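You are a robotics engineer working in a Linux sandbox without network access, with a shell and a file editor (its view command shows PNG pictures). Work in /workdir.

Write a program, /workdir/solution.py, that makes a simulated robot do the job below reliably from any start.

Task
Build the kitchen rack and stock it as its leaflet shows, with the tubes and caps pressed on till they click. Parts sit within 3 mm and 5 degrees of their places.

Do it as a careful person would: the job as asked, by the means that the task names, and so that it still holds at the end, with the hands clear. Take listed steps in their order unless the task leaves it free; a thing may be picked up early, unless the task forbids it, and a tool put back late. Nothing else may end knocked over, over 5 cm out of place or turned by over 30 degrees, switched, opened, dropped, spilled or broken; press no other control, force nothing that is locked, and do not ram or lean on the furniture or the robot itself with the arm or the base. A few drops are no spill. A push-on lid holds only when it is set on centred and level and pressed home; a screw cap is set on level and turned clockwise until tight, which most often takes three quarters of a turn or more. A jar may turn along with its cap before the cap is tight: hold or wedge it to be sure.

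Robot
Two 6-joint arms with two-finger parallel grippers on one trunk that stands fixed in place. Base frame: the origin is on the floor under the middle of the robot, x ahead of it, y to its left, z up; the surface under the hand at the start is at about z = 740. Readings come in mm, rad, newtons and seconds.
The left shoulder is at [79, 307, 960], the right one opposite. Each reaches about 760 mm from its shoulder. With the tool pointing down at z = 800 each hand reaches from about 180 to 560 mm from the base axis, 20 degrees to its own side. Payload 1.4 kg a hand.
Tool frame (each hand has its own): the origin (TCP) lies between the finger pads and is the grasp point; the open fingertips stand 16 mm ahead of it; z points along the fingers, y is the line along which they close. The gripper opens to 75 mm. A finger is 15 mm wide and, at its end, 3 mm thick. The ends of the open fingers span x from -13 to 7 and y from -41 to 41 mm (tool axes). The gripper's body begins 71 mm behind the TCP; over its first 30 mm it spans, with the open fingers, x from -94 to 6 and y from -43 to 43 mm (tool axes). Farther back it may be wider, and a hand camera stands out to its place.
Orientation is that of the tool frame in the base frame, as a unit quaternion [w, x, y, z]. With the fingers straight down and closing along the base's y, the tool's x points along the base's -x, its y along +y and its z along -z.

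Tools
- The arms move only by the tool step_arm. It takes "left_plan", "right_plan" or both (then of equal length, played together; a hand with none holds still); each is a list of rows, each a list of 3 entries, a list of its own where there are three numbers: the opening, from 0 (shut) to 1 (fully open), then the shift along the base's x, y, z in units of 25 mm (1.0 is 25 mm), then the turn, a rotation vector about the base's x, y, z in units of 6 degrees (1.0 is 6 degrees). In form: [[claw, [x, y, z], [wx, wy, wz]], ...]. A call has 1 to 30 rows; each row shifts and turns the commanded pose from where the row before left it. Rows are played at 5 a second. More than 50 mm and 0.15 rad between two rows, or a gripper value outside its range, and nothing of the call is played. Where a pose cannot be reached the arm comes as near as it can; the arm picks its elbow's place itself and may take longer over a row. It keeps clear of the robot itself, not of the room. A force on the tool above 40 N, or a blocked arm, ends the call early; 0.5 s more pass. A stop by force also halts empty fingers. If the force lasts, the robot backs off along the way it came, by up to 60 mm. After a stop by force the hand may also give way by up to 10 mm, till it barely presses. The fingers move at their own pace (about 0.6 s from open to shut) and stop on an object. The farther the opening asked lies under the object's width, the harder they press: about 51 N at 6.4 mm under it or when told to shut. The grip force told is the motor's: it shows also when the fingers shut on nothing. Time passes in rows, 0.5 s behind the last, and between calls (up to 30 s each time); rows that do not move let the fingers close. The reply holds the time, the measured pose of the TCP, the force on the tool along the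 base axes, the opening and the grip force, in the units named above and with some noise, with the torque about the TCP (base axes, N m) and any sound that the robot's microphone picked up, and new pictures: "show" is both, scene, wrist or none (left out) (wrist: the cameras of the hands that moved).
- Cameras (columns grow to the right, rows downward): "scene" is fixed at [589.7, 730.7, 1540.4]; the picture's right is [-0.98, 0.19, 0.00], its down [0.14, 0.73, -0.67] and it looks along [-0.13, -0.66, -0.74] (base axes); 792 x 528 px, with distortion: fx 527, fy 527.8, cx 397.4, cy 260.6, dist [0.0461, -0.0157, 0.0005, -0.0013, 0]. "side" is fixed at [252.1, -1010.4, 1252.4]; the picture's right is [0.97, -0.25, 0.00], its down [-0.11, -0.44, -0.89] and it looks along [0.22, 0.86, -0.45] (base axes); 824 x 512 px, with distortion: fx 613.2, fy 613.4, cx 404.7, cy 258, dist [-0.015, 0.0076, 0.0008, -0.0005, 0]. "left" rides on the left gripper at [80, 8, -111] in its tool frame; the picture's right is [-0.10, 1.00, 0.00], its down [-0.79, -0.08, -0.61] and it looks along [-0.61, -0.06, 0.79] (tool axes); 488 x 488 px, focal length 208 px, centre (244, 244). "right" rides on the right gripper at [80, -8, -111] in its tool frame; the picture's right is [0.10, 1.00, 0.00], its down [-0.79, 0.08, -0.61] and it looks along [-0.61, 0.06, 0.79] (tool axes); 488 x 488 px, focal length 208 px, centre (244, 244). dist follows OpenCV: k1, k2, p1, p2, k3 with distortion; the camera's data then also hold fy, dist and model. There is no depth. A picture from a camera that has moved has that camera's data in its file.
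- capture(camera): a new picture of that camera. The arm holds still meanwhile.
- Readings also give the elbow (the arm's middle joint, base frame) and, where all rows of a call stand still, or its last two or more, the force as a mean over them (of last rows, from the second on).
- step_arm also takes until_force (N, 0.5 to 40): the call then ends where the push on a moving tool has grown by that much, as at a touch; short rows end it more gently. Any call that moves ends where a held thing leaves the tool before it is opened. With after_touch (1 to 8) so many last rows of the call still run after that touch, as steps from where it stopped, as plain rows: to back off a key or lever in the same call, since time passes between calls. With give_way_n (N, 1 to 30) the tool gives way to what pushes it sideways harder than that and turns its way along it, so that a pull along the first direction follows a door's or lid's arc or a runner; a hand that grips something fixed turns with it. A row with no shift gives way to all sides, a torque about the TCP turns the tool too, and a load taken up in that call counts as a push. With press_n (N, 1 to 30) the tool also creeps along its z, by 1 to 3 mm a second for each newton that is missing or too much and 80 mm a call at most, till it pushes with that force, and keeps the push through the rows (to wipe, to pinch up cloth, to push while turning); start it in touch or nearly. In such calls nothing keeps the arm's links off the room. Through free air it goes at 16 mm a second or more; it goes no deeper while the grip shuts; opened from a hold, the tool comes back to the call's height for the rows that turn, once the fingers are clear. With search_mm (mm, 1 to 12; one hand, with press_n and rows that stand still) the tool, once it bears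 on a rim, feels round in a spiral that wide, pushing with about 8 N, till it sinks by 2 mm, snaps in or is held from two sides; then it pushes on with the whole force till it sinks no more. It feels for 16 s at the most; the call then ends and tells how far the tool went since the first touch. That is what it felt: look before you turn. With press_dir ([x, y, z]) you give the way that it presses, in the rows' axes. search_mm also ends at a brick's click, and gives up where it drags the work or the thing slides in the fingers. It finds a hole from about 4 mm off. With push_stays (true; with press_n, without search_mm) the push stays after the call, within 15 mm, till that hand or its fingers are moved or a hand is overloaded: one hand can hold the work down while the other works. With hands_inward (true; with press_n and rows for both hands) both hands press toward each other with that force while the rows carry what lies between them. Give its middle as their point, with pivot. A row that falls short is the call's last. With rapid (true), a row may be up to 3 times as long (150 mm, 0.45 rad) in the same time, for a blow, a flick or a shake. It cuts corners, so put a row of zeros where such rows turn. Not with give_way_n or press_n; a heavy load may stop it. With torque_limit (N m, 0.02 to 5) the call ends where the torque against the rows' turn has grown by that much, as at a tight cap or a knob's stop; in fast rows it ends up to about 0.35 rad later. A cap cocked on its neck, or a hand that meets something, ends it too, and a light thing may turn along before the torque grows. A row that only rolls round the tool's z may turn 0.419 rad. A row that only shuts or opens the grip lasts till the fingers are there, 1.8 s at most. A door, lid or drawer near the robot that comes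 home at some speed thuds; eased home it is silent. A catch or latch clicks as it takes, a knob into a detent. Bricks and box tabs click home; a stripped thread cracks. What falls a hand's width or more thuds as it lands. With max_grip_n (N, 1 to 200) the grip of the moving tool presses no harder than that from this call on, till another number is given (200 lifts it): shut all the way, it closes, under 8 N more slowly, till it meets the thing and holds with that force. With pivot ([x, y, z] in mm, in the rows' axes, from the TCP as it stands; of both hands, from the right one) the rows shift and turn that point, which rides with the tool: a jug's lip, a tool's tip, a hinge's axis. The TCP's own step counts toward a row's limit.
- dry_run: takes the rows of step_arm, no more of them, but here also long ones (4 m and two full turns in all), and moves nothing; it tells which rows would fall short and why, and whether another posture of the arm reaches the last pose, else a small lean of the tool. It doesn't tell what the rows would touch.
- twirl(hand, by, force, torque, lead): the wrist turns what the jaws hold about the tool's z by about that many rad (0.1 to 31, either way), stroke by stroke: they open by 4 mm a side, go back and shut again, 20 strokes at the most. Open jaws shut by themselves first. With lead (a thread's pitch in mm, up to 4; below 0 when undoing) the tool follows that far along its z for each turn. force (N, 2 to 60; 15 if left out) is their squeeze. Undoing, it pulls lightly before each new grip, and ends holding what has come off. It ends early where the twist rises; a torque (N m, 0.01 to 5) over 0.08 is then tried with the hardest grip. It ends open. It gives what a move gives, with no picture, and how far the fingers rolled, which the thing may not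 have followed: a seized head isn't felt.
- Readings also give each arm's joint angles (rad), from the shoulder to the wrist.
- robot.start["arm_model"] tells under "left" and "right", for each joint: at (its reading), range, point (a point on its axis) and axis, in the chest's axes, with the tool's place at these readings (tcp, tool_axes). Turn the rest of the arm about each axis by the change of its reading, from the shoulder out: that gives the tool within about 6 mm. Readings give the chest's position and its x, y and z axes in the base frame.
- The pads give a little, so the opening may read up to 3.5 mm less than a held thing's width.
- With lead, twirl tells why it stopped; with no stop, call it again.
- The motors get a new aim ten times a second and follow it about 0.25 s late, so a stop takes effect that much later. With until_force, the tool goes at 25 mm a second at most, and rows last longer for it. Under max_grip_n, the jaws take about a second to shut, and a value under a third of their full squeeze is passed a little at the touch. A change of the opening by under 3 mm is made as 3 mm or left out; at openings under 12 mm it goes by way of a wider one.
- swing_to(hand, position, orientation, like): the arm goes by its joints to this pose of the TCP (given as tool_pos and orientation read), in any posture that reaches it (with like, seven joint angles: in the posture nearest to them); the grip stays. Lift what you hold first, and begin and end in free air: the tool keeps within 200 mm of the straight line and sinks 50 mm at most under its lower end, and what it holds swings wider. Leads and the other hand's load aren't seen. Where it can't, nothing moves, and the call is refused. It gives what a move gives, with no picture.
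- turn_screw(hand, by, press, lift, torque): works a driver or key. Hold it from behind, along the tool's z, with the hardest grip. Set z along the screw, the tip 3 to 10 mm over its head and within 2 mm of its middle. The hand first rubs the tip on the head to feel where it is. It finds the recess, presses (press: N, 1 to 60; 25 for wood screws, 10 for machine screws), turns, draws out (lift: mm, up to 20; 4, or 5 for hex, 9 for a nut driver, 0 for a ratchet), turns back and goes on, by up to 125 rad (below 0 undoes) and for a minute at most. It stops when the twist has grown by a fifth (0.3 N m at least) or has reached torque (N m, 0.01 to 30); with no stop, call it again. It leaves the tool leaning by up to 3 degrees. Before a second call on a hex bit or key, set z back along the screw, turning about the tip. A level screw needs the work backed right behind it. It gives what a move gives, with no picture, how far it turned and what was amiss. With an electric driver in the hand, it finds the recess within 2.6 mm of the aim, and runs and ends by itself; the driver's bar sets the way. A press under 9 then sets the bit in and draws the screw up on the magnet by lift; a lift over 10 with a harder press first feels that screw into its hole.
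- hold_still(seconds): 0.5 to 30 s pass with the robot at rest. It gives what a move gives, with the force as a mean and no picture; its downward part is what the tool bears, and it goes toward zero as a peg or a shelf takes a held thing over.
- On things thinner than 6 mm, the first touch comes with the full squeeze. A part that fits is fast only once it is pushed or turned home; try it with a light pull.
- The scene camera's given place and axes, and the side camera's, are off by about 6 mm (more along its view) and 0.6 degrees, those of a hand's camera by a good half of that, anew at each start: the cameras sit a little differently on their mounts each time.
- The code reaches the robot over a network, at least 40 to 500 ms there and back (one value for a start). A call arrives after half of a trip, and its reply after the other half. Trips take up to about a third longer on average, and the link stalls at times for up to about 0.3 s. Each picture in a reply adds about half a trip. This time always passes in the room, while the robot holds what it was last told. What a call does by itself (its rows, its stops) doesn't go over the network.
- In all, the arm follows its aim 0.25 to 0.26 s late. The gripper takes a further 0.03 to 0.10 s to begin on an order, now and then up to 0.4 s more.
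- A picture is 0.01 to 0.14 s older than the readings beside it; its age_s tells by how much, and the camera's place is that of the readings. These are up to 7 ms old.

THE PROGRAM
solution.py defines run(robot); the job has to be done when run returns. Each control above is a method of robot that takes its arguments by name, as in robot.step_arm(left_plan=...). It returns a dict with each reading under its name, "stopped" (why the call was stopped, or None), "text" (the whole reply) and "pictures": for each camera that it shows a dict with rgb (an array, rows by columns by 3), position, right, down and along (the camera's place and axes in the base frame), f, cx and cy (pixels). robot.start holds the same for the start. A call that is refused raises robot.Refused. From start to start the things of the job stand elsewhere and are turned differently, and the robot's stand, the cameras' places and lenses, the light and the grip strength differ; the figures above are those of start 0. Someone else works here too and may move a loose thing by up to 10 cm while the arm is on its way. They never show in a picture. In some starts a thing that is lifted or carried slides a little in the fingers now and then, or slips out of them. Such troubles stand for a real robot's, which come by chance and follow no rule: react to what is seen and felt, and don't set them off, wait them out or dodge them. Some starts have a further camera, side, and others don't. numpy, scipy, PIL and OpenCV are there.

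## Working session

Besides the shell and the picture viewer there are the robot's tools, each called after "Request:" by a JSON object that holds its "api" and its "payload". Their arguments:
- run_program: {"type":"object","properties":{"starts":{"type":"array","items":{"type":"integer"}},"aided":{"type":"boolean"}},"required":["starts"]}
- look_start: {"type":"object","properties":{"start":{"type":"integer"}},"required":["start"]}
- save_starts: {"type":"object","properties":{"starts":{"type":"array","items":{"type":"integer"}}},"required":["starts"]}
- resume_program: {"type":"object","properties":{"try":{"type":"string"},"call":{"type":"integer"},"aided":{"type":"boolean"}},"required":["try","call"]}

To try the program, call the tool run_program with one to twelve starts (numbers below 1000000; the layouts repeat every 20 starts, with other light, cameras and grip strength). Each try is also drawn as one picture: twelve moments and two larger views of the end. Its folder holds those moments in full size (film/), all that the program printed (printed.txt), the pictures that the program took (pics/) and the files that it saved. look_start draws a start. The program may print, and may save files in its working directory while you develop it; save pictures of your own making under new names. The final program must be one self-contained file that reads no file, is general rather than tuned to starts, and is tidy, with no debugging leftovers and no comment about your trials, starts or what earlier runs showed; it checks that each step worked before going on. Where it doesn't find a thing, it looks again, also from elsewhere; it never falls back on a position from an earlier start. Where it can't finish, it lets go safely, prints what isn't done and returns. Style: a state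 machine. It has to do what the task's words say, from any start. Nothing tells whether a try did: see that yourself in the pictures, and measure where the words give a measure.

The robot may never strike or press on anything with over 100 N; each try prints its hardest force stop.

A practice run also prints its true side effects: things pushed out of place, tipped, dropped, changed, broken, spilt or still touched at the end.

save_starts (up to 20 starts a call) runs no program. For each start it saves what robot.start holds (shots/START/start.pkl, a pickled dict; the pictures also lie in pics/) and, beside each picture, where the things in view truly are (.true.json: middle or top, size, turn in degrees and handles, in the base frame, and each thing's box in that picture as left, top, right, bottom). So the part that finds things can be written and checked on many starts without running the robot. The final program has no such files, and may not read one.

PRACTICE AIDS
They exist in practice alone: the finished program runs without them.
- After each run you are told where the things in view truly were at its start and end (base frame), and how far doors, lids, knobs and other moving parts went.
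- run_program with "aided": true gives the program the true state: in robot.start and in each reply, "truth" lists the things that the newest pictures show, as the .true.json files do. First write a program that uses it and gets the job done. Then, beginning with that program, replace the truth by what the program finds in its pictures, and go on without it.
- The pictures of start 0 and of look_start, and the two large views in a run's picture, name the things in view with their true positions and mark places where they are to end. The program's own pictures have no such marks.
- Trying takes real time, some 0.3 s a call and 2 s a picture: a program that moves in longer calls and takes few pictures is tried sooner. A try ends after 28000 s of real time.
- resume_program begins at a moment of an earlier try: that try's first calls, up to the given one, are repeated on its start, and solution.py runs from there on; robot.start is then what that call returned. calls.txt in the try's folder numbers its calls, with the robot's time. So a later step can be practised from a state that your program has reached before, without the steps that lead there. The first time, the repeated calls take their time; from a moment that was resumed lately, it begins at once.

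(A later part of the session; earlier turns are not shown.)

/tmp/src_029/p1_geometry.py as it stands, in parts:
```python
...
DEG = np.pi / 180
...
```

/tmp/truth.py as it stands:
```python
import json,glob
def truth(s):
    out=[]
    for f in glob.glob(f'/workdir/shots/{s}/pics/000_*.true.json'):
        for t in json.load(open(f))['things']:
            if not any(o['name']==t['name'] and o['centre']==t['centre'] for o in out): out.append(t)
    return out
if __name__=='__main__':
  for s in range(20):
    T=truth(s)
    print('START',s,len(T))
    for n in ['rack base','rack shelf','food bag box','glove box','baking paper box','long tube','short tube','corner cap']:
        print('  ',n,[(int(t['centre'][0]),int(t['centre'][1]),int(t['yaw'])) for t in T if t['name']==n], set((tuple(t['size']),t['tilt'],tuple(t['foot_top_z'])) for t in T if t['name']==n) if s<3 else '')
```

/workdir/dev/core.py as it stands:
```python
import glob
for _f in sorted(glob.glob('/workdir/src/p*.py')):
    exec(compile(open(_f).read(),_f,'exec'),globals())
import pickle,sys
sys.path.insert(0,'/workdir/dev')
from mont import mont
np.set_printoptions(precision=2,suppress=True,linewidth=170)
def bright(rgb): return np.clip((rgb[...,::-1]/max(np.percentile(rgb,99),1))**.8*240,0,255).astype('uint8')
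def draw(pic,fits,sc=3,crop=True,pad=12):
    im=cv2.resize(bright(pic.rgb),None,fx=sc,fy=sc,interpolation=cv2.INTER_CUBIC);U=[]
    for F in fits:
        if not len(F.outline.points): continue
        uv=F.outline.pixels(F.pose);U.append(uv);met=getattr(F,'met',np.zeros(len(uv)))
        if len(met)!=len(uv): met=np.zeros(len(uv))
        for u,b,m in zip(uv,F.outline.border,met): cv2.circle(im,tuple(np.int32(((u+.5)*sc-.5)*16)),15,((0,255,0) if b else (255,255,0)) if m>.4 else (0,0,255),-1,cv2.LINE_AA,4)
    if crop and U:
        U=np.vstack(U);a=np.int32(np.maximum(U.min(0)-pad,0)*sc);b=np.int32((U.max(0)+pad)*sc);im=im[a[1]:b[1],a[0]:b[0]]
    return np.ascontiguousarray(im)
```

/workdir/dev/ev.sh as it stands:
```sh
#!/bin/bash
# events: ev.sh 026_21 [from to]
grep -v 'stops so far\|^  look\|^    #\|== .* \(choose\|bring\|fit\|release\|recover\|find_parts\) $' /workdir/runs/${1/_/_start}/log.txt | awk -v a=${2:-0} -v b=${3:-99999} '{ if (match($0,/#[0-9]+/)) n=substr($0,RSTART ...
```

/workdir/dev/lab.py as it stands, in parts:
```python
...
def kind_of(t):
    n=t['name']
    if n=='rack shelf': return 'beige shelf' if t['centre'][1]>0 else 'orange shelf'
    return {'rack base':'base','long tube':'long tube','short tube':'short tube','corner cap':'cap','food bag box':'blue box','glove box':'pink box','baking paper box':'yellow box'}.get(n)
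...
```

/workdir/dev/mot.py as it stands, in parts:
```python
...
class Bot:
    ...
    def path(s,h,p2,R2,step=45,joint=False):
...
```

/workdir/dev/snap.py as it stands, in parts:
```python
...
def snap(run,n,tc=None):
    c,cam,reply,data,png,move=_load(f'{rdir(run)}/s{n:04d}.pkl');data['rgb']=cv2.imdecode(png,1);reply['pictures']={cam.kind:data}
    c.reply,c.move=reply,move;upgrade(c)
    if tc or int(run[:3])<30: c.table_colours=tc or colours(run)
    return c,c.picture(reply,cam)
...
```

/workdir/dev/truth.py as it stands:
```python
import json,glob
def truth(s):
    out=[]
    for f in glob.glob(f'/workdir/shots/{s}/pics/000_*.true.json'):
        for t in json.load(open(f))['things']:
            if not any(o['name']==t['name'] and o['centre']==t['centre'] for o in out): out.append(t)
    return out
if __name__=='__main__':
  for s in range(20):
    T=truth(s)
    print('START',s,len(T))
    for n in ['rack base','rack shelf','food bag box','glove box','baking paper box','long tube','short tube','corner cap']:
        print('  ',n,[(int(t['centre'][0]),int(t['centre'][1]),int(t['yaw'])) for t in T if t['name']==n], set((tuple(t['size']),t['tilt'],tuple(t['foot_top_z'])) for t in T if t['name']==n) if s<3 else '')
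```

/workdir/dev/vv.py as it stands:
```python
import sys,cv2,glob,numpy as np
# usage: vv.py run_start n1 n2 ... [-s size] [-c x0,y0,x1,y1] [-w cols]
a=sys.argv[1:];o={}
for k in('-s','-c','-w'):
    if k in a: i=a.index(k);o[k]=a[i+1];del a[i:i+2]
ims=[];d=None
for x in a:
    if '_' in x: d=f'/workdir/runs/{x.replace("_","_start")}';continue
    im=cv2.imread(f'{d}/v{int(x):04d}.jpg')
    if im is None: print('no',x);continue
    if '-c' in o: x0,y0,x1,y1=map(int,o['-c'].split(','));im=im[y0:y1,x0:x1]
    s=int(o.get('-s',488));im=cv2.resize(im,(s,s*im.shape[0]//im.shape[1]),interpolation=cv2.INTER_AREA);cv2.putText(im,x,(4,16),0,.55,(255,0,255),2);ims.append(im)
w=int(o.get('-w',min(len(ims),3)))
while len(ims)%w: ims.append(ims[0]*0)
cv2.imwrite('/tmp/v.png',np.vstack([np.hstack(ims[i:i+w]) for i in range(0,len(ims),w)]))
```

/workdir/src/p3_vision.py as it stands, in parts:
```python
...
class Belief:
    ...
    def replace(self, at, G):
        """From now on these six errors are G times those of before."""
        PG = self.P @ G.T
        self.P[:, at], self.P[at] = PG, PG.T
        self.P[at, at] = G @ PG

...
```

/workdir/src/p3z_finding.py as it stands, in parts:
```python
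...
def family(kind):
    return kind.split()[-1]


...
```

Request:
{"api": "run_program", "payload": {"starts": [40,41,42,44,45,46,47,48,52,54], "aided": true}}

```text
start 40: the program ran to its end; ended at 1383 s after 746 calls; force stops 2, the hardest at 47 N; side effects: none; picture: runs/030_start40/film.png
truly, at the start (base frame, mm): rack base middle [535.0, -65.0, 757.0], turned -98.0 degrees; rack shelf middle [652.0, 285.0, 762.0], turned -95.0 degrees; rack shelf middle [721.0, -418.0, 762.0], turned -113.0 degrees; food bag box middle [495.0, 255.0, 765.0], turned -75.0 degrees; glove box middle [453.0, -313.0, 758.0], turned -97.0 degrees; baking paper box middle [689.0, -55.0, 760.0], turned -92.0 degrees; long tube middle [674.0, 107.0, 751.0], turned 58.0 degrees; short tube middle [282.0, -424.0, 751.0], turned -72.0 degrees; corner cap middle [301.0, -134.0, 750.0], turned 18.0 degrees; long tube middle [335.0, 169.0, 751.0], turned -106.0 degrees; short tube middle [545.0, -366.0, 751.0], turned -137.0 degrees; corner cap middle [499.0, 111.0, 750.0], turned 19.0 degrees; long tube middle [362.0, 61.0, 751.0], turned -7.0 degrees; short tube middle [358.0, -499.0, 751.0], turned -4.0 degrees; corner cap middle [407.0, -58.0, 750.0], turned -57.0 degrees; long tube middle [306.0, 377.0, 751.0], turned 164.0 degrees
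truly, at the end (base frame, mm): rack base middle [359.0, 120.0, 757.0], turned -89.0 degrees; rack shelf middle [359.0, 120.0, 856.0], turned -88.0 degrees; rack shelf middle [359.0, 120.0, 934.0], turned -88.0 degrees; food bag box middle [365.0, 116.0, 772.0], turned -89.0 degrees; glove box middle [356.0, 104.0, 868.0], turned -88.0 degrees; baking paper box middle [359.0, 121.0, 948.0], turned -88.0 degrees; long tube middle [300.0, 215.0, 804.0], turned 86.0 degrees; short tube middle [412.0, 217.0, 894.0], turned -73.0 degrees; corner cap middle [417.0, 25.0, 953.0], turned 13.0 degrees; long tube middle [412.0, 218.0, 804.0], turned -100.0 degrees; short tube middle [300.0, 214.0, 894.0], turned -38.0 degrees; corner cap middle [412.0, 217.0, 953.0], turned -101.0 degrees; long tube middle [305.0, 23.0, 804.0], turned -3.0 degrees; short tube middle [305.0, 22.0, 894.0], turned -52.0 degrees; corner cap middle [306.0, 22.0, 953.0], turned 24.0 degrees; long tube middle [417.0, 26.0, 804.0], turned 78.0 degrees
take: things have moved around the long tube
take: the left arm was stopped on its way
take: the left arm was stopped on its way
The rack is built and stocked.
END t 1382.5 calls 746 cpu 95

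start 41: the program ran to its end; ended at 1309 s after 743 calls; force stops 0; side effects: none; picture: runs/030_start41/film.png
truly, at the start (base frame, mm): rack base middle [551.0, 110.0, 757.0], turned -90.0 degrees; rack shelf middle [657.0, 457.0, 762.0], turned -88.0 degrees; rack shelf middle [675.0, -260.0, 762.0], turned 120.0 degrees; food bag box middle [485.0, 389.0, 765.0], turned -86.0 degrees; glove box middle [477.0, -179.0, 758.0], turned 110.0 degrees; baking paper box middle [696.0, 157.0, 760.0], turned -88.0 degrees; long tube middle [536.0, 551.0, 751.0], turned -161.0 degrees; short tube middle [488.0, 260.0, 751.0], turned 12.0 degrees; corner cap middle [395.0, 420.0, 750.0], turned -44.0 degrees; long tube middle [341.0, 151.0, 751.0], turned 105.0 degrees; short tube middle [318.0, -1.0, 751.0], turned -122.0 degrees; corner cap middle [399.0, 294.0, 750.0], turned -87.0 degrees; long tube middle [295.0, 276.0, 751.0], turned -98.0 degrees; short tube middle [348.0, -152.0, 751.0], turned -55.0 degrees; corner cap middle [385.0, -39.0, 750.0], turned 73.0 degrees; long tube middle [372.0, 534.0, 751.0], turned 33.0 degrees
truly, at the end (base frame, mm): rack base middle [374.0, 85.0, 757.0], turned 178.0 degrees; rack shelf middle [374.0, 84.0, 856.0], turned 178.0 degrees; rack shelf middle [374.0, 84.0, 934.0], turned 178.0 degrees; food bag box middle [375.0, 84.0, 772.0], turned 178.0 degrees; glove box middle [374.0, 86.0, 868.0], turned -2.0 degrees; baking paper box middle [374.0, 84.0, 948.0], turned -2.0 degrees; long tube middle [277.0, 31.0, 804.0], turned 20.0 degrees; short tube middle [472.0, 137.0, 894.0], turned 83.0 degrees; corner cap middle [280.0, 143.0, 953.0], turned -26.0 degrees; long tube middle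 [472.0, 138.0, 804.0], turned 82.0 degrees; short tube middle [469.0, 26.0, 894.0], turned 87.0 degrees; corner cap middle [276.0, 31.0, 953.0], turned 155.0 degrees; long tube middle [469.0, 26.0, 804.0], turned -156.0 degrees; short tube middle [277.0, 31.0, 894.0], turned -50.0 degrees; corner cap middle [468.0, 25.0, 953.0], turned -10.0 degrees; long tube middle [280.0, 143.0, 804.0], turned 97.0 degrees
release: the pink box is off its place
The rack is built and stocked.
END t 1308.8 calls 743 cpu 104

start 42: the program ran to its end; ended at 1612 s after 958 calls; force stops 6, the hardest at 47 N; side effects: none; picture: runs/030_start42/film.png
truly, at the start (base frame, mm): rack base middle [558.0, 62.0, 757.0], turned -88.0 degrees; rack shelf middle [772.0, 413.0, 762.0], turned 20.0 degrees; rack shelf middle [773.0, -294.0, 762.0], turned -2.0 degrees; food bag box middle [541.0, 391.0, 765.0], turned -85.0 degrees; glove box middle [519.0, -259.0, 758.0], turned 125.0 degrees; baking paper box middle [693.0, 71.0, 760.0], turned -93.0 degrees; long tube middle [350.0, 304.0, 751.0], turned -127.0 degrees; short tube middle [245.0, -227.0, 751.0], turned 94.0 degrees; corner cap middle [332.0, 151.0, 750.0], turned 39.0 degrees; long tube middle [476.0, 227.0, 751.0], turned -91.0 degrees; short tube middle [428.0, 21.0, 751.0], turned -126.0 degrees; corner cap middle [692.0, 196.0, 750.0], turned -102.0 degrees; long tube middle [320.0, 427.0, 751.0], turned -99.0 degrees; short tube middle [430.0, -83.0, 751.0], turned 60.0 degrees; corner cap middle [649.0, -118.0, 750.0], turned -152.0 degrees; long tube middle [619.0, 235.0, 751.0], turned 53.0 degrees
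truly, at the end (base frame, mm): rack base middle [358.0, 50.0, 757.0], turned 2.0 degrees; rack shelf middle [358.0, 50.0, 856.0], turned 2.0 degrees; rack shelf middle [358.0, 50.0, 934.0], turned 2.0 degrees; food bag box middle [358.0, 49.0, 772.0], turned -178.0 degrees; glove box middle [358.0, 50.0, 868.0], turned -178.0 degrees; baking paper box middle [357.0, 49.0, 948.0], turned 1.0 degrees; long tube middle [260.0, 103.0, 804.0], turned 78.0 degrees; short tube middle [456.0, -3.0, 894.0], turned 144.0 degrees; corner cap middle [455.0, -3.0, 953.0], turned 36.0 degrees; long tube middle [456.0, -3.0, 804.0], turned -142.0 degrees; short tube middle [260.0, 102.0, 894.0], turned -71.0 degrees; corner cap middle [451.0, 109.0, 953.0], turned -180.0 degrees; long tube middle [452.0, 109.0, 804.0], turned 87.0 degrees; short tube middle [264.0, -10.0, 894.0], turned -85.0 degrees; corner cap middle [264.0, -10.0, 953.0], turned -47.0 degrees; long tube middle [264.0, -9.0, 804.0], turned 38.0 degrees
fit: the rack is not where it stood
take: the left hand met something
take: the grip on the beige shelf failed
bring: the rack is not where it stood
take: the grip on the cap failed
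The rack is built and stocked.
END t 1612.4 calls 958 cpu 136

start 44: the program ran to its end; ended at 1626 s after 860 calls; force stops 0; side effects: none; picture: runs/030_start44/film.png
truly, at the start (base frame, mm): rack base middle [551.0, -40.0, 757.0], turned -90.0 degrees; rack shelf middle [666.0, 254.0, 762.0], turned -92.0 degrees; rack shelf middle [649.0, -392.0, 762.0], turned -82.0 degrees; food bag box middle [504.0, 200.0, 765.0], turned -93.0 degrees; glove box middle [378.0, -494.0, 758.0], turned 50.0 degrees; baking paper box middle [686.0, -150.0, 760.0], turned -92.0 degrees; long tube middle [406.0, 94.0, 751.0], turned -34.0 degrees; short tube middle [424.0, -115.0, 751.0], turned -3.0 degrees; corner cap middle [429.0, 198.0, 750.0], turned 6.0 degrees; long tube middle [497.0, 379.0, 751.0], turned -158.0 degrees; short tube middle [390.0, -19.0, 751.0], turned 83.0 degrees; corner cap middle [325.0, -134.0, 750.0], turned 114.0 degrees; long tube middle [320.0, 273.0, 751.0], turned 159.0 degrees; short tube middle [524.0, -284.0, 751.0], turned 0.0 degrees; corner cap middle [411.0, -298.0, 750.0], turned -142.0 degrees; long tube middle [362.0, 141.0, 751.0], turned -12.0 degrees
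truly, at the end (base frame, mm): rack base middle [374.0, -69.0, 757.0], turned 179.0 degrees; rack shelf middle [374.0, -69.0, 856.0], turned 178.0 degrees; rack shelf middle [374.0, -68.0, 934.0], turned -2.0 degrees; food bag box middle [375.0, -69.0, 772.0], turned 179.0 degrees; glove box middle [373.0, -69.0, 868.0], turned -1.0 degrees; baking paper box middle [375.0, -68.0, 948.0], turned 178.0 degrees; long tube middle [469.0, -127.0, 804.0], turned 117.0 degrees; short tube middle [276.0, -122.0, 894.0], turned -80.0 degrees; corner cap middle [277.0, -122.0, 953.0], turned -108.0 degrees; long tube middle [280.0, -10.0, 804.0], turned 60.0 degrees; short tube middle [468.0, -127.0, 894.0], turned -73.0 degrees; corner cap middle [468.0, -127.0, 953.0], turned 52.0 degrees; long tube middle [471.0, -15.0, 804.0], turned -145.0 degrees; short tube middle [279.0, -10.0, 894.0], turned -81.0 degrees; corner cap middle [280.0, -10.0, 953.0], turned -39.0 degrees; long tube middle [277.0, -122.0, 804.0], turned 2.0 degrees
fit: the long tube does not go home
take: the short tube can't be made out
take: things have moved around the short tube
release: the pink box is off its place
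take: no free way for the right arm
The rack is built and stocked.
END t 1625.6 calls 860 cpu 111

start 45: the program ran to its end; ended at 7526 s after 1776 calls; force stops 2, the hardest at 46 N; side effects: none; picture: runs/030_start45/film.png
truly, at the start (base frame, mm): rack base middle [542.0, 154.0, 757.0], turned -84.0 degrees; rack shelf middle [619.0, 462.0, 762.0], turned -73.0 degrees; rack shelf middle [745.0, -270.0, 762.0], turned -89.0 degrees; food bag box middle [361.0, 519.0, 765.0], turned -73.0 degrees; glove box middle [516.0, -83.0, 758.0], turned -99.0 degrees; baking paper box middle [701.0, 143.0, 760.0], turned -89.0 degrees; long tube middle [332.0, 13.0, 751.0], turned 65.0 degrees; short tube middle [356.0, -60.0, 751.0], turned -61.0 degrees; corner cap middle [692.0, -17.0, 750.0], turned 124.0 degrees; long tube middle [410.0, 362.0, 751.0], turned -103.0 degrees; short tube middle [432.0, -43.0, 751.0], turned -37.0 degrees; corner cap middle [286.0, 336.0, 750.0], turned -170.0 degrees; long tube middle [280.0, 190.0, 751.0], turned -67.0 degrees; short tube middle [377.0, -156.0, 751.0], turned 134.0 degrees; corner cap middle [383.0, 116.0, 750.0], turned 142.0 degrees; long tube middle [388.0, 222.0, 751.0], turned -31.0 degrees
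truly, at the end (base frame, mm): rack base middle [539.0, 155.0, 757.0], turned -85.0 degrees; rack shelf middle [619.0, 462.0, 762.0], turned -73.0 degrees; rack shelf middle [745.0, -270.0, 762.0], turned -89.0 degrees; food bag box middle [361.0, 519.0, 765.0], turned -73.0 degrees; glove box middle [516.0, -83.0, 758.0], turned -99.0 degrees; baking paper box middle [701.0, 143.0, 760.0], turned -89.0 degrees; long tube middle [332.0, 10.0, 751.0], turned -115.0 degrees; short tube middle [296.0, -436.0, 751.0], turned 67.0 degrees; corner cap middle [692.0, -17.0, 750.0], turned 124.0 degrees; long tube middle [410.0, 362.0, 751.0], turned -103.0 degrees; short tube middle [412.0, -557.0, 751.0], turned 57.0 degrees; corner cap middle [286.0, 336.0, 750.0], turned -170.0 degrees; long tube middle [280.0, 190.0, 751.0], turned -67.0 degrees; short tube middle [463.0, -442.0, 751.0], turned -105.0 degrees; corner cap middle [383.0, 116.0, 750.0], turned 142.0 degrees; long tube middle [388.0, 222.0, 751.0], turned -31.0 degrees
take: things have moved around the long tube
fit: the left hand met something
take: things have moved around the base
take: things have moved around the base
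fit: the left hand met something
recover: the base slipped out
Not done: 4 x long tube, 1 x blue box, 1 x beige shelf, 4 x short tube, 1 x pink box, 1 x orange shelf, 4 x cap, 1 x yellow box
END t 7525.5 calls 1776 cpu 2177

start 46: the program ran to its end; ended at 1517 s after 738 calls; force stops 0; side effects: none; picture: runs/030_start46/film.png
truly, at the start (base frame, mm): rack base middle [551.0, 110.0, 757.0], turned -90.0 degrees; rack shelf middle [668.0, 392.0, 762.0], turned -90.0 degrees; rack shelf middle [753.0, -274.0, 762.0], turned 99.0 degrees; food bag box middle [518.0, 430.0, 765.0], turned 73.0 degrees; glove box middle [360.0, 80.0, 758.0], turned 43.0 degrees; baking paper box middle [693.0, 70.0, 760.0], turned -92.0 degrees; long tube middle [407.0, 347.0, 751.0], turned -60.0 degrees; short tube middle [599.0, -39.0, 751.0], turned -75.0 degrees; corner cap middle [406.0, 267.0, 750.0], turned -132.0 degrees; long tube middle [559.0, 602.0, 751.0], turned -77.0 degrees; short tube middle [624.0, -105.0, 751.0], turned 57.0 degrees; corner cap middle [379.0, -89.0, 750.0], turned 151.0 degrees; long tube middle [409.0, 454.0, 751.0], turned -129.0 degrees; short tube middle [448.0, -141.0, 751.0], turned -149.0 degrees; corner cap middle [383.0, -203.0, 750.0], turned 126.0 degrees; long tube middle [483.0, 277.0, 751.0], turned -89.0 degrees
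truly, at the end (base frame, mm): rack base middle [376.0, 93.0, 757.0], turned 0.0 degrees; rack shelf middle [375.0, 93.0, 856.0], turned -180.0 degrees; rack shelf middle [375.0, 94.0, 934.0], turned -180.0 degrees; food bag box middle [376.0, 93.0, 772.0], turned 1.0 degrees; glove box middle [376.0, 94.0, 868.0], turned 1.0 degrees; baking paper box middle [376.0, 93.0, 948.0], turned -180.0 degrees; long tube middle [471.0, 150.0, 804.0], turned 84.0 degrees; short tube middle [280.0, 37.0, 894.0], turned -46.0 degrees; corner cap middle [471.0, 150.0, 953.0], turned -171.0 degrees; long tube middle [280.0, 37.0, 804.0], turned 37.0 degrees; short tube middle [471.0, 150.0, 894.0], turned -117.0 degrees; corner cap middle [279.0, 149.0, 953.0], turned -150.0 degrees; long tube middle [472.0, 38.0, 804.0], turned -144.0 degrees; short tube middle [472.0, 38.0, 894.0], turned -83.0 degrees; corner cap middle [279.0, 37.0, 953.0], turned 117.0 degrees; long tube middle [279.0, 149.0, 804.0], turned 97.0 degrees
take: things have moved around the beige shelf
The rack is built and stocked.
END t 1516.6 calls 738 cpu 88

start 47: the program ran to its end; ended at 1491 s after 842 calls; force stops 0; side effects: none; picture: runs/030_start47/film.png
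truly, at the start (base frame, mm): rack base middle [569.0, 89.0, 757.0], turned -90.0 degrees; rack shelf middle [616.0, 491.0, 762.0], turned 157.0 degrees; rack shelf middle [678.0, -292.0, 762.0], turned 68.0 degrees; food bag box middle [296.0, 281.0, 765.0], turned 84.0 degrees; glove box middle [521.0, -165.0, 758.0], turned -90.0 degrees; baking paper box middle [707.0, 175.0, 760.0], turned -92.0 degrees; long tube middle [318.0, 85.0, 751.0], turned 112.0 degrees; short tube middle [438.0, -75.0, 751.0], turned 82.0 degrees; corner cap middle [651.0, 326.0, 750.0], turned -55.0 degrees; long tube middle [406.0, 229.0, 751.0], turned -142.0 degrees; short tube middle [337.0, 16.0, 751.0], turned -89.0 degrees; corner cap middle [356.0, -151.0, 750.0], turned 68.0 degrees; long tube middle [549.0, 318.0, 751.0], turned -9.0 degrees; short tube middle [258.0, -137.0, 751.0], turned -118.0 degrees; corner cap middle [373.0, -313.0, 750.0], turned -147.0 degrees; long tube middle [365.0, 538.0, 751.0], turned 86.0 degrees
truly, at the end (base frame, mm): rack base middle [368.0, 88.0, 757.0], turned 2.0 degrees; rack shelf middle [368.0, 88.0, 856.0], turned -178.0 degrees; rack shelf middle [368.0, 88.0, 934.0], turned -178.0 degrees; food bag box middle [370.0, 89.0, 772.0], turned -178.0 degrees; glove box middle [368.0, 90.0, 868.0], turned -178.0 degrees; baking paper box middle [368.0, 87.0, 948.0], turned 2.0 degrees; long tube middle [466.0, 35.0, 804.0], turned 158.0 degrees; short tube middle [466.0, 35.0, 894.0], turned -142.0 degrees; corner cap middle [462.0, 147.0, 953.0], turned -65.0 degrees; long tube middle [271.0, 141.0, 804.0], turned 52.0 degrees; short tube middle [462.0, 147.0, 894.0], turned 73.0 degrees; corner cap middle [465.0, 36.0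, 953.0], turned 170.0 degrees; long tube middle [274.0, 29.0, 804.0], turned 49.0 degrees; short tube middle [274.0, 29.0, 894.0], turned -62.0 degrees; corner cap middle [274.0, 29.0, 953.0], turned -32.0 degrees; long tube middle [463.0, 147.0, 804.0], turned 85.0 degrees
bring: the rack is not where it stood
bring: the rack is not where it stood
take: things have moved around the cap
fit: the cap does not go home
The rack is built and stocked.
END t 1490.9 calls 842 cpu 128

start 48: the program ran to its end; ended at 1514 s after 917 calls; force stops 1, the hardest at 47 N; side effects: none; picture: runs/030_start48/film.png
truly, at the start (base frame, mm): rack base middle [522.0, 2.0, 757.0], turned -88.0 degrees; rack shelf middle [767.0, 319.0, 762.0], turned 0.0 degrees; rack shelf middle [682.0, -367.0, 762.0], turned 91.0 degrees; food bag box middle [460.0, 177.0, 765.0], turned 176.0 degrees; glove box middle [490.0, -200.0, 758.0], turned -24.0 degrees; baking paper box middle [668.0, 132.0, 760.0], turned 75.0 degrees; long tube middle [619.0, 382.0, 751.0], turned 138.0 degrees; short tube middle [304.0, 136.0, 751.0], turned -109.0 degrees; corner cap middle [445.0, 380.0, 750.0], turned 59.0 degrees; long tube middle [491.0, 314.0, 751.0], turned -120.0 degrees; short tube middle [366.0, -97.0, 751.0], turned -76.0 degrees; corner cap middle [359.0, 61.0, 750.0], turned 94.0 degrees; long tube middle [516.0, 466.0, 751.0], turned 30.0 degrees; short tube middle [412.0, -304.0, 751.0], turned -58.0 degrees; corner cap middle [563.0, 243.0, 750.0], turned 119.0 degrees; long tube middle [278.0, 225.0, 751.0], turned 121.0 degrees
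truly, at the end (base frame, mm): rack base middle [370.0, 22.0, 757.0], turned 178.0 degrees; rack shelf middle [371.0, 22.0, 856.0], turned -2.0 degrees; rack shelf middle [371.0, 23.0, 934.0], turned 178.0 degrees; food bag box middle [370.0, 22.0, 772.0], turned 178.0 degrees; glove box middle [371.0, 21.0, 868.0], turned -2.0 degrees; baking paper box middle [372.0, 23.0, 948.0], turned -2.0 degrees; long tube middle [273.0, -31.0, 804.0], turned 59.0 degrees; short tube middle [468.0, 75.0, 894.0], turned 50.0 degrees; corner cap middle [276.0, 82.0, 953.0], turned -78.0 degrees; long tube middle [276.0, 81.0, 804.0], turned 83.0 degrees; short tube middle [465.0, -36.0, 894.0], turned -86.0 degrees; corner cap middle [465.0, -36.0, 953.0], turned 132.0 degrees; long tube middle [468.0, 75.0, 804.0], turned -141.0 degrees; short tube middle [273.0, -31.0, 894.0], turned -74.0 degrees; corner cap middle [468.0, 76.0, 953.0], turned 44.0 degrees; long tube middle [464.0, -37.0, 804.0], turned 70.0 degrees
fit: the right hand met something
fit: the short tube does not go home
fit: the cap does not go home
The rack is built and stocked.
END t 1513.9 calls 917 cpu 93

start 52: the program ran to its end; ended at 1555 s after 955 calls; force stops 0; side effects: none; picture: runs/030_start52/film.png
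truly, at the start (base frame, mm): rack base middle [557.0, 42.0, 757.0], turned -93.0 degrees; rack shelf middle [769.0, 348.0, 762.0], turned 176.0 degrees; rack shelf middle [753.0, -378.0, 762.0], turned -95.0 degrees; food bag box middle [561.0, 413.0, 765.0], turned -63.0 degrees; glove box middle [629.0, -166.0, 758.0], turned -30.0 degrees; baking paper box middle [696.0, 16.0, 760.0], turned -87.0 degrees; long tube middle [295.0, 27.0, 751.0], turned -39.0 degrees; short tube middle [506.0, -312.0, 751.0], turned 103.0 degrees; corner cap middle [328.0, 179.0, 750.0], turned 91.0 degrees; long tube middle [487.0, 225.0, 751.0], turned 176.0 degrees; short tube middle [438.0, 131.0, 751.0], turned -154.0 degrees; corner cap middle [672.0, 234.0, 750.0], turned -13.0 degrees; long tube middle [376.0, 280.0, 751.0], turned -60.0 degrees; short tube middle [428.0, -390.0, 751.0], turned -56.0 degrees; corner cap middle [416.0, -281.0, 750.0], turned 9.0 degrees; long tube middle [580.0, 225.0, 751.0], turned 22.0 degrees
truly, at the end (base frame, mm): rack base middle [369.0, 2.0, 757.0], turned -179.0 degrees; rack shelf middle [370.0, 2.0, 856.0], turned -180.0 degrees; rack shelf middle [369.0, 3.0, 934.0], turned 0.0 degrees; food bag box middle [370.0, 3.0, 772.0], turned 1.0 degrees; glove box middle [370.0, 2.0, 868.0], turned 0.0 degrees; baking paper box middle [369.0, 2.0, 948.0], turned 0.0 degrees; long tube middle [274.0, -55.0, 804.0], turned -129.0 degrees; short tube middle [274.0, -54.0, 894.0], turned -48.0 degrees; corner cap middle [465.0, 59.0, 953.0], turned 150.0 degrees; long tube middle [466.0, -53.0, 804.0], turned -147.0 degrees; short tube middle [465.0, 59.0, 894.0], turned -143.0 degrees; corner cap middle [273.0, 58.0, 953.0],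 turned -132.0 degrees; long tube middle [465.0, 59.0, 804.0], turned -138.0 degrees; short tube middle [466.0, -53.0, 894.0], turned -71.0 degrees; corner cap middle [274.0, -54.0, 953.0], turned 108.0 degrees; long tube middle [273.0, 57.0, 804.0], turned 81.0 degrees
fit: the cap does not go home
fit: the cap does not go home
The rack is built and stocked.
END t 1555.2 calls 955 cpu 107

start 54: the program ran to its end; ended at 1382 s after 772 calls; force stops 0; side effects: none; picture: runs/030_start54/film.png
truly, at the start (base frame, mm): rack base middle [551.0, -40.0, 757.0], turned -90.0 degrees; rack shelf middle [656.0, 301.0, 762.0], turned -90.0 degrees; rack shelf middle [623.0, -365.0, 762.0], turned -96.0 degrees; food bag box middle [352.0, 428.0, 765.0], turned -6.0 degrees; glove box middle [398.0, -142.0, 758.0], turned 72.0 degrees; baking paper box middle [712.0, -98.0, 760.0], turned -87.0 degrees; long tube middle [289.0, 230.0, 751.0], turned 146.0 degrees; short tube middle [629.0, -195.0, 751.0], turned -179.0 degrees; corner cap middle [448.0, 120.0, 750.0], turned 93.0 degrees; long tube middle [383.0, 12.0, 751.0], turned -119.0 degrees; short tube middle [466.0, -362.0, 751.0], turned 103.0 degrees; corner cap middle [422.0, 277.0, 750.0], turned -103.0 degrees; long tube middle [416.0, 191.0, 751.0], turned 148.0 degrees; short tube middle [466.0, -282.0, 751.0], turned 136.0 degrees; corner cap middle [716.0, 86.0, 750.0], turned -67.0 degrees; long tube middle [530.0, 201.0, 751.0], turned 174.0 degrees
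truly, at the end (base frame, mm): rack base middle [363.0, -66.0, 757.0], turned -99.0 degrees; rack shelf middle [363.0, -66.0, 856.0], turned -100.0 degrees; rack shelf middle [363.0, -66.0, 934.0], turned 80.0 degrees; food bag box middle [363.0, -66.0, 772.0], turned -99.0 degrees; glove box middle [363.0, -66.0, 868.0], turned 80.0 degrees; baking paper box middle [364.0, -64.0, 948.0], turned -100.0 degrees; long tube middle [434.0, 19.0, 804.0], turned 81.0 degrees; short tube middle [323.0, 38.0, 894.0], turned -79.0 degrees; corner cap middle [402.0, -170.0, 953.0], turned 137.0 degrees; long tube middle [403.0, -170.0, 804.0], turned -86.0 degrees; short tube middle [292.0, -151.0, 894.0], turned -64.0 degrees; corner cap middle [324.0, 38.0, 953.0], turned -100.0 degrees; long tube middle [292.0, -152.0, 804.0], turned 44.0 degrees; short tube middle [434.0, 19.0, 894.0], turned -65.0 degrees; corner cap middle [292.0, -151.0, 953.0], turned -174.0 degrees; long tube middle [323.0, 38.0, 804.0], turned 81.0 degrees
bring: the rack is not where it stood
The rack is built and stocked.
END t 1381.9 calls 772 cpu 99
```

```bash
cd /workdir; dev/ev.sh 030_40 480 999; echo; dev/ev.sh 030_45 0 420 40
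```

```text
#511 pink box right cost -2 from [455 -317 739] to [340 131 852] beige shelf grip 15 open 75/75 sl 77 39
#540 orange shelf right cost 4 from [726 -425 751] to [340 132 926] beige shelf grip 53 open 20/20 sl 34 9
#569 cap right cost -2 from [302 -136 740] to [397 36 944] orange shelf grip 4 open 42/42 sl 87 70
#600 cap left cost -1 from [501 109 739] to [398 231 945] orange shelf grip 4 open 42/42 sl 47 131
#635 cap left cost -1 from [409 -60 740] to [285 37 944] orange shelf grip 4 open 42/42 sl 47 52
 ?? #636 stopped in row 18 (left hand): the force on the tool passed its limit at 46 N (the readings are from after the stop); the commanded pose is n
 !! #636 stopped in row 18 (left hand): the force on the tool passed its limit at 46 N (the readings are from after the stop); the commanded pose is n
take: the left arm was stopped on its way
#638 cap left cost -0 from [409 -60 740] to [284 231 945] orange shelf grip 3 open 42/42 sl 57 90
 ?? #639 stopped in row 7 (left hand): the force on the tool passed its limit at 47 N (the readings are from after the stop); the commanded pose is no
 !! #639 stopped in row 7 (left hand): the force on the tool passed its limit at 47 N (the readings are from after the stop); the commanded pose is no
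take: the left arm was stopped on its way
#641 cap right cost 1 from [409 -60 740] to [285 37 944] orange shelf grip 4 open 42/42 sl 96 46
#674 cap right cost 3 from [567 -290 740] to [302 217 945] orange shelf grip 7 open 42/42 sl 94 23
#716 yellow box right cost -2 from [579 -51 739] to [362 120 930] orange shelf grip 21 open 75/75 sl 42 64
#745 finish 
The rack is built and stocked.
END t 1382 calls 746 cpu 95

#0 look_around 
#101 short tube right cost 5 from [358 -93 751] to [464 -400 750] table grip 12 open 40/40 sl 121 124
take: things have moved around the short tube
#190 short tube right cost 6 from [358 -96 750] to [464 -400 750] table grip 13 open 40/40 sl 124 189
take: things have moved around the short tube
#279 short tube right cost 2 from [371 -116 751] to [464 -400 750] table grip 9 open 40/40 sl 129 58
#380 short tube right cost 5 from [349 -18 750] to [296 -400 750] table grip 9 open 40/40 sl 89 180
#402 short tube right cost 4 from [427 -0 751] to [416 -520 750] table grip 12 open 40/40 sl 97 114
```

```bash
cd /workdir; cat dev/sh.py | head -20; awk '/^== #632|^== #635/,/^== #641 .* take/' runs/030_start40/log.txt | cut -c1-260 | head -30; python3 dev/vv.py 030_40 634 -s 600
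```

```text
import sys,re
# compact log: sh.py run from to
a,b=int(sys.argv[2]),int(sys.argv[3]);n=0;K=int(sys.argv[4]) if len(sys.argv)>4 else 3
for l in open('/workdir/runs/'+sys.argv[1].replace('_','_start')+'/log.txt'):
    m=re.search(r'#(\d+)',l);n=int(m[1]) if m else n
    if not a<=n<=b: continue
    l=l.rstrip()
    if 'stops so far' in l: continue
    if 'look #' in l:
        h,_,r=l.partition(f'#{n} ');P=r[2:].split(' | ')
        if not r[2:].strip(): continue
        l=f' L{n} '+' | '.join(re.sub(r' v\d\.\d+','',p) for p in P[:K])+(f' +{len(P)-K}' if len(P)>K else '')
    l=re.sub(r' +',' ',l).replace('[ ','[').replace(' ]',']').replace('. ',' ').replace('.]',']').replace('-0 ','0 ') if 'look' in l or l.startswith(' ') else l[:230]
    print(l)
== #632 t1171.2 release 
    #633 t1172.8 miss [ 0.6 -1.7 -0.5] [-0.2  0.2  0. ] lead [-1.3  0.7 -3.1] F[ 3.2 -0.7  0.4] w42.0 g0.1
  look #635 l orange s q0.68 n119 s2.1 [ 0.4  0.9 -1.7][0.5 0.  0.5] T[-4  0 -3]y-0t0/0 | beige sh q0.79 n35 s2.1 [-0.9 -0.1 -0. ][-0.1 -0.2 -0.3] T[-3  0 -2]y-0t0/0 | cap q0.90 n11 s1.3 [-0.7 -0.  -0.8][ 0.1 -0.1 -0.1] T[-5  0 -2]t0/0 | cap q0.94 n29 s1.3 [ 0
== #635 t1175.7 choose 
== #635 t1175.7 take cap left cost -1.2 from [409.5 -60.8 740. ] to [285.   37.1 944.6] orange shelf grip 4 at [ 0.  0. 12.] open 42.0/42.0 z [0.5, -0.02, -0.87] -> z [0.3, -0.4, -0.87] x [-0.51, 0.7, -0.5] slack 47 52
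   ?? #636 stopped in row 18 (left hand): the force on the tool passed its limit at 46 N (the readings are from after the stop); the commanded pose is now the measured one
   !! #636 t1184.8 stopped in row 18 (left hand): the force on the tool passed its limit at 46 N (the readings are from after the stop); the commanded pose is now the measured one 
take: the left arm was stopped on its way
== #636 t1184.8 recover 
== #638 t1187.1 find_parts 
== #638 t1187.1 choose 
== #638 t1187.1 take cap left cost -0.2 from [409.5 -60.8 740. ] to [284.5 231.1 945.1] orange shelf grip 3 at [ 0.  0. 12.] open 42.0/42.0 z [0.34, -0.01, -0.94] -> z [0.3, 0.17, -0.94] x [-0.81, -0.47, -0.34] slack 57 90
   ?? #639 stopped in row 7 (left hand): the force on the tool passed its limit at 47 N (the readings are from after the stop); the commanded pose is now the measured one
   !! #639 t1191.5 stopped in row 7 (left hand): the force on the tool passed its limit at 47 N (the readings are from after the stop); the commanded pose is now the measured one 
take: the left arm was stopped on its way
== #639 t1191.5 recover 
== #641 t1193.8 find_parts 
== #641 t1193.8 choose 
== #641 t1193.8 take cap right cost 1.8 from [409.5 -60.8 740. ] to [285.   37.1 944.6] orange shelf grip 4 at [ 0.  0. 12.] open 42.0/42.0 z [0.46, 0.18, -0.87] -> z [-0.1, 0.49, -0.86] x [0.18, -0.85, -0.5] slack 96 46
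no 634[ WARN:0@0.017] global loadsave.cpp:275 findDecoder imread_('/workdir/runs/030_start40/v0634.jpg'): can't open/read file: check file path/integrity
Traceback (most recent call last):
  File "/workdir/dev/vv.py", line 14, in <module>
    while len(ims)%w: ims.append(ims[0]*0)
          ~~~~~~~~^~
ZeroDivisionError: integer modulo by zero
```

```bash
cd /workdir; sed -n 1,45p runs/030_start45/log.txt | cut -c1-200
```

```text
  look #0 l fingers q0.78 n91 s1.3 [ 2.8  1.9 -2. ][ 0.1 -0.1 -0.1] 
  look #0 r fingers q0.81 n89 s1.3 [-2.9  2.1  1.6][-0.1 -0.1  0.1] 
== #0 t0.0 look_around 
  look #3 l 
  look #5 l 
  look #7 l 
  look #9 l 
  look #12 r short tu NO q0.88 n15 s4.2 | pink box NO q0.44 n82 s5.8 | pink box NO q0.52 n82 s5.1 f0.57 v1.00 | long tub NO q0.22 n26 s4.0 | long tub NO q0.46 n11 s2.9 f0.05 v0.35 | short tu NO q0.34 
  look #14 r long tub NO q0.13 n45 s3.3 | long tub NO q0.14 n43 s2.9 f0.02 v1.00 | short tu NO q0.69 n51 s4.5
  look #16 r base NO q0.32 n129 s5.4 | base NO q0.34 n141 s5.3 f0.33 v0.87 | yellow b NO q0.56 n69 s6.7 | yellow b NO q0.76 n67 s7.4 f0.71 v0.99 | short tu NO q0.23 n45 s2.5 | short tu NO q0.21 n47 s1
  look #18 r long tub NO q0.31 n34 s3.2 | long tub NO q0.36 n31 s2.7 f0.42 v1.00 | long tub NO q0.19 n48 s1.4 | long tub NO q0.24 n45 s3.6 f0.40 v1.00 | cap NO q0.41 n16 s0.7 | cap NO q0.29 n16 s1.2 f
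== #18 t58.1 find_parts 
  look #21 l short tu NO q0.07 n38 s2.9 | short tu NO q0.11 n36 s2.0 f0.04 v0.75 | short tu NO q0.13 n58 s3.0 | short tu NO q0.19 n59 s2.0 f0.22 v1.00
  look #23 l long tub NO q0.12 n41 s3.0 | long tub NO q0.05 n32 s6.1 f0.01 v0.80
  look #26 r base NO q0.21 n43 s3.5 | base NO q0.18 n41 s2.9 f0.02 v0.06 | short tu NO q0.63 n46 s3.7 f0.50 v0.14 | short tu NO q0.93 n32 s4.3 | long tub NO q0.20 n37 s3.3 | long tub NO q0.39 n31 s3.6
  look #28 r base NO q0.56 n65 s1.8 f0.77 v0.79 | yellow b NO q0.71 n24 s2.4 f0.59 v0.03 | short tu NO q0.78 n20 s1.3 f0.34 v0.01 | cap NO q0.19 n28 s1.6 | cap NO q0.24 n31 s3.1 f0.10 v1.00 | cap NO q
  look #30 r base NO q0.22 n40 s1.5 | base NO q0.78 n12 s7.9 f0.13 v0.20 | blue box NO q0.29 n48 s2.0 | blue box NO q0.30 n44 s1.6 f0.53 v0.47 | long tub NO q0.24 n18 s1.3 | long tub NO q0.09 n34 s2.2
  look #32 r base NO q0.15 n24 s2.1 | base NO q0.29 n54 s4.8 f0.26 v0.18 | long tub NO q0.28 n39 s2.0 | long tub NO q0.28 n39 s1.9 f0.67 v1.00 | long tub NO q0.26 n36 s1.5 | long tub NO q0.43 n35 s2.8
  look #35 l 
  look #37 l pink box NO q0.06 n15 s1.7 | pink box NO q0.12 n31 s5.3 f0.00 v0.00 | short tu NO q0.31 n34 s6.5 | short tu NO q0.40 n31 s2.7 f0.60 v0.86 | short tu NO q0.03 n27 s0.9 | short tu NO q0.10 
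  look #40 r base NO q0.19 n29 s1.3 | base NO q0.21 n16 s1.9 f0.08 v0.05 | pink box NO q0.95 n72 s3.8 f0.86 v0.56 | short tu NO q0.84 n8 s0.6 f0.00 v0.00 | short tu NO q0.02 n16 s0.4 | short tu NO q0.
  look #43 l pink box NO q0.15 n24 s1.7 | pink box NO q0.28 n19 s2.1 f0.36 v0.18 | short tu NO q0.04 n31 s0.5 | short tu NO q0.26 n20 s4.5 f0.01 v0.78
  look #46 r orange s NO q0.86 n45 s3.9 | short tu NO q0.03 n52 s0.6 | short tu NO q0.03 n52 s0.3 f0.01 v1.00
  look #48 r base NO q0.18 n21 s3.3 | base NO q0.17 n21 s1.0 f0.06 v0.02 | short tu NO q0.11 n44 s0.5 | short tu NO q0.29 n23 s1.9 f0.02 v0.88
  look #51 l pink box NO q0.12 n65 s1.0 | short tu NO q0.16 n55 s1.0 | short tu NO q0.14 n46 s2.0 | short tu NO q0.32 n49 s3.5 f0.50 v1.00 | short tu NO q0.03 n48 s0.7 | short tu NO q0.38 n53 s7.0 f0.
  look #54 r base NO q0.26 n104 s2.8 | base NO q0.33 n102 s1.5 f0.60 v0.83 | yellow b NO q0.24 n12 s2.8 | yellow b NO q0.18 n12 s0.7 f0.02 v0.05 | pink box NO q0.22 n49 s1.9 | long tub NO q0.24 n50 s2
  look #57 l pink box NO q0.13 n29 s1.9 | pink box NO q0.25 n20 s3.4 f0.31 v0.16 | short tu NO q0.09 n49 s1.4 | short tu NO q0.33 n14 s4.0 f0.54 v0.89 | long tub NO q0.05 n55 s1.1 | long tub NO q0.22 
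  look #59 l pink box NO q0.16 n59 s1.7 | pink box NO q0.44 n58 s4.1 f0.35 v0.45 | short tu NO q0.11 n41 s0.6 | short tu NO q0.17 n25 s0.4 | short tu NO q0.37 n30 s3.7 f0.10 v0.99 | short tu NO q0.12 
  look #61 l pink box NO q0.48 n56 s7.5
  look #64 r pink box NO q0.53 n62 s5.5 | long tub NO q0.20 n55 s1.7 | long tub NO q0.25 n55 s1.2 f0.53 v1.00 | short tu NO q0.18 n52 s6.5 | short tu NO q0.07 n53 s0.7
  look #66 r base NO q0.57 n64 s1.6 f0.78 v0.86 | yellow b NO q0.67 n46 s4.4 | long tub NO q0.24 n58 s3.5 | long tub NO q0.27 n58 s0.9 f0.12 v1.00 | long tub NO q0.09 n30 s0.8 | long tub NO q0.19 n33 
  look #68 r base NO q0.12 n15 s1.6 | short tu NO q0.92 n50 s6.2 | short tu NO q0.81 n48 s1.9 f0.86 v1.00
  look #71 l yellow b NO q0.83 n15 s6.6 | yellow b NO q0.96 n12 s1.5 f0.40 v0.03 | pink box NO q0.13 n26 s0.9 | pink box NO q0.46 n12 s2.3 f0.20 v0.13 | long tub NO q0.08 n49 s0.9 | long tub NO q0.11 
  look #74 r short tu NO q0.07 n41 s3.1 | short tu NO q0.02 n8 s2.8 f0.20 v0.80
  look #77 l pink box NO q0.20 n48 s3.0 | pink box NO q0.46 n35 s4.0 f0.47 v0.68 | long tub NO q0.57 n52 s0.5 | short tu NO q0.05 n17 s1.3 | long tub NO q0.84 n51 s0.5 f0.90 v1.00
  look #80 r base NO q0.39 n27 s1.9 | base NO q0.41 n34 s2.9 f0.34 v0.06 | long tub NO q0.32 n30 s3.1 | long tub NO q0.34 n33 s1.9 f0.47 v0.73 | long tub NO q0.44 n8 s6.0 | long tub NO q0.50 n9 s1.5 f
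  look #83 l short tu NO q0.38 n29 s1.8 | short tu NO q0.29 n30 s0.7 f0.31 v0.41
  look #86 r base NO q0.58 n64 s0.8 f0.78 v0.85 | long tub NO q0.09 n27 s0.4 | long tub NO q0.19 n30 s2.5 f0.06 v0.45 | long tub NO q0.26 n59 s1.8 | long tub NO q0.29 n57 s0.6 f0.13 v1.00 | long tub N
  look #89 l orange s NO q0.37 n141 s0.7 | orange s NO q0.51 n135 s4.2 f0.62 v0.95 | pink box NO q0.14 n65 s3.8 | long tub NO q0.56 n26 s1.3 | short tu NO q0.16 n54 s1.8 | short tu NO q0.14 n46 s0.6 |
  look #92 r pink box NO q0.03 n22 s1.0 | pink box NO q0.54 n19 s4.3 f0.06 v0.06 | short tu NO q0.05 n58 s0.7 | short tu NO q0.05 n58 s0.4 f0.01 v1.00 | short tu NO q0.04 n40 s1.4 | short tu NO q0.04 
  look #95 l yellow b NO q0.86 n61 s7.5
  look #98 r base NO q0.29 n8 s3.2 | pink box NO q0.20 n48 s1.5 | pink box NO q0.94 n30 s4.6 f0.34 v0.34 | long tub NO q0.24 n21 s0.7 | long tub NO q0.19 n29 s1.4 | long tub NO q0.39 n20 s2.9 f0.51 v0
  look #101 l orange s NO q0.10 n54 s1.5 | orange s NO q0.27 n50 s2.6 f0.00 v0.07 | pink box NO q0.56 n78 s3.1 | short tu NO q0.14 n38 s2.9 | short tu NO q0.03 n47 s1.0 | short tu NO q0.03 n46 s0.5 f0
== #101 t398.5 choose 
== #101 t398.5 take short tube right cost 5.0 from [358.4 -93.8 751.6] to [ 464.  -400.   750.9] table grip 12 at [0. 0. 0.] open 40.0/40.0 z [0.23, 0.13, -0.97] -> z [0.25, -0.06, -0.97] x [-0.94, 0.
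```

```bash
cd /workdir/dev; export OMP_NUM_THREADS=1; grep 'look #12 \|look #14 ' ../runs/030_start45/log.txt | cut -c1-700; python3 vv.py 030_45 9 12 14 -s 540 -w 3; cat > /tmp/t.py <<'P'
import sys;sys.path.insert(0,'/workdir/dev')
from snap import *
from lab import kind_of
for n in (5,9,12,14,16,18):
    c,p=snap('030_45',n);T=[t for t in c.reply['truth'] if kind_of(t)];E=[]
    for q in c.parts:
        d=min((np.array(t['centre'])-q.middle for t in T if family(kind_of(t))==family(q.kind)),key=norm,default=np.ones(3)*99);E.append(f'{q.kind[:2]}{d[:2].round()}'.replace(' ','').replace('.',','))
    x=c.belief.x
    print(n,*E);print('   ',*[(x[a.offsets]/DEG).round(1) for a in c.arms],*[x[a.footing][:3].round() for a in c.arms])
P
python3 /tmp/t.py
```

```text
  look #12 r short tu NO q0.88 n15 s4.2 | pink box NO q0.44 n82 s5.8 | pink box NO q0.52 n82 s5.1 f0.57 v1.00 | long tub NO q0.22 n26 s4.0 | long tub NO q0.46 n11 s2.9 f0.05 v0.35 | short tu NO q0.34 n26 s6.2 | short tu NO q0.77 n26 s5.0 f0.02 v0.02 | short tu NO q0.04 n41 s0.9 | short tu NO q0.07 n41 s1.3 f0.01 v1.00
  look #14 r long tub NO q0.13 n45 s3.3 | long tub NO q0.14 n43 s2.9 f0.02 v1.00 | short tu NO q0.69 n51 s4.5
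5 ba[20,13,] bl[9,3,] ye[18,20,] be[13,13,] ca[89,30,] ca[21,10,] ca[16,3,] lo[14,6,] lo[15,10,] lo[20,8,]
    [ 0.   0.5  0.1  2.7  0.3 -0.2] [0.  0.4 0.  0.  0.  0. ] [ 0. -0.  2.] [0. 0. 0.]
9 ba[10,-1,] bl[13,-3,] ye[8,-2,] be[11,-3,] ca[75,24,] ca[9,2,] ca[12,0,] lo[12,-1,] lo[8,2,] lo[11,4,] pi[9,2,] ca[7,0,] sh[8,1,] lo[-357,65,]
    [0.  0.7 0.1 2.4 1.  1.9] [0.  0.4 0.  0.  0.  0. ] [-0. -0.  2.] [0. 0. 0.]
12 ba[9,-1,] bl[11,-3,] ye[7,-3,] be[10,-4,] ca[75,22,] ca[9,0,] ca[11,-1,] lo[10,-3,] lo[7,0,] lo[10,2,] pi[7,2,] ca[6,-1,] sh[6,2,] lo[-359,64,] sh[6,5,] sh[6,6,] lo[9,3,]
    [0.1 1.  0.  2.2 1.3 2. ] [0.  0.4 0.  0.  0.  0. ] [-0. -0.  3.] [0. 0. 0.]
14 ba[11,9,] bl[8,4,] ye[10,10,] be[8,7,] ca[78,29,] ca[12,8,] ca[11,6,] lo[9,6,] lo[9,8,] lo[12,9,] ca[11,12,] sh[13,20,] lo[-353,78,] sh[11,12,] lo[14,10,] sh[-199,56,]
    [0.7 1.  0.  2.2 1.2 1.9] [ 0.6 -0.1 -0.5 -0.2 -5.6  0.1] [-0. -3.  3.] [0. 3. 1.]
16 ba[12,11,] bl[7,6,] ye[10,13,] be[7,10,] ca[79,30,] ca[12,10,] ca[11,7,] lo[9,7,] lo[9,10,] lo[12,10,] ca[12,14,] sh[14,23,] sh[12,14,] lo[15,11,] sh[-166,66,]
    [0.9 1.  0.  2.2 1.2 1.9] [ 0.7 -0.3 -0.2  0.4 -5.1  1.8] [-0. -4.  3.] [0. 4. 1.]
18 ba[18,24,] bl[6,15,] ye[17,28,] be[7,24,] ca[86,39,] ca[19,19,] ca[14,15,] lo[11,17,] lo[14,19,] lo[18,17,] sh[-45,26,] sh[23,23,] lo[24,20,] sh[-164,82,] sh[-0,-68,]
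    [1.7 1.  0.  2.2 1.1 1.9] [ 0.9 -0.2 -0.6 -0.9 -3.6 -2. ] [-3. -7.  3.] [3. 7. 2.]
```

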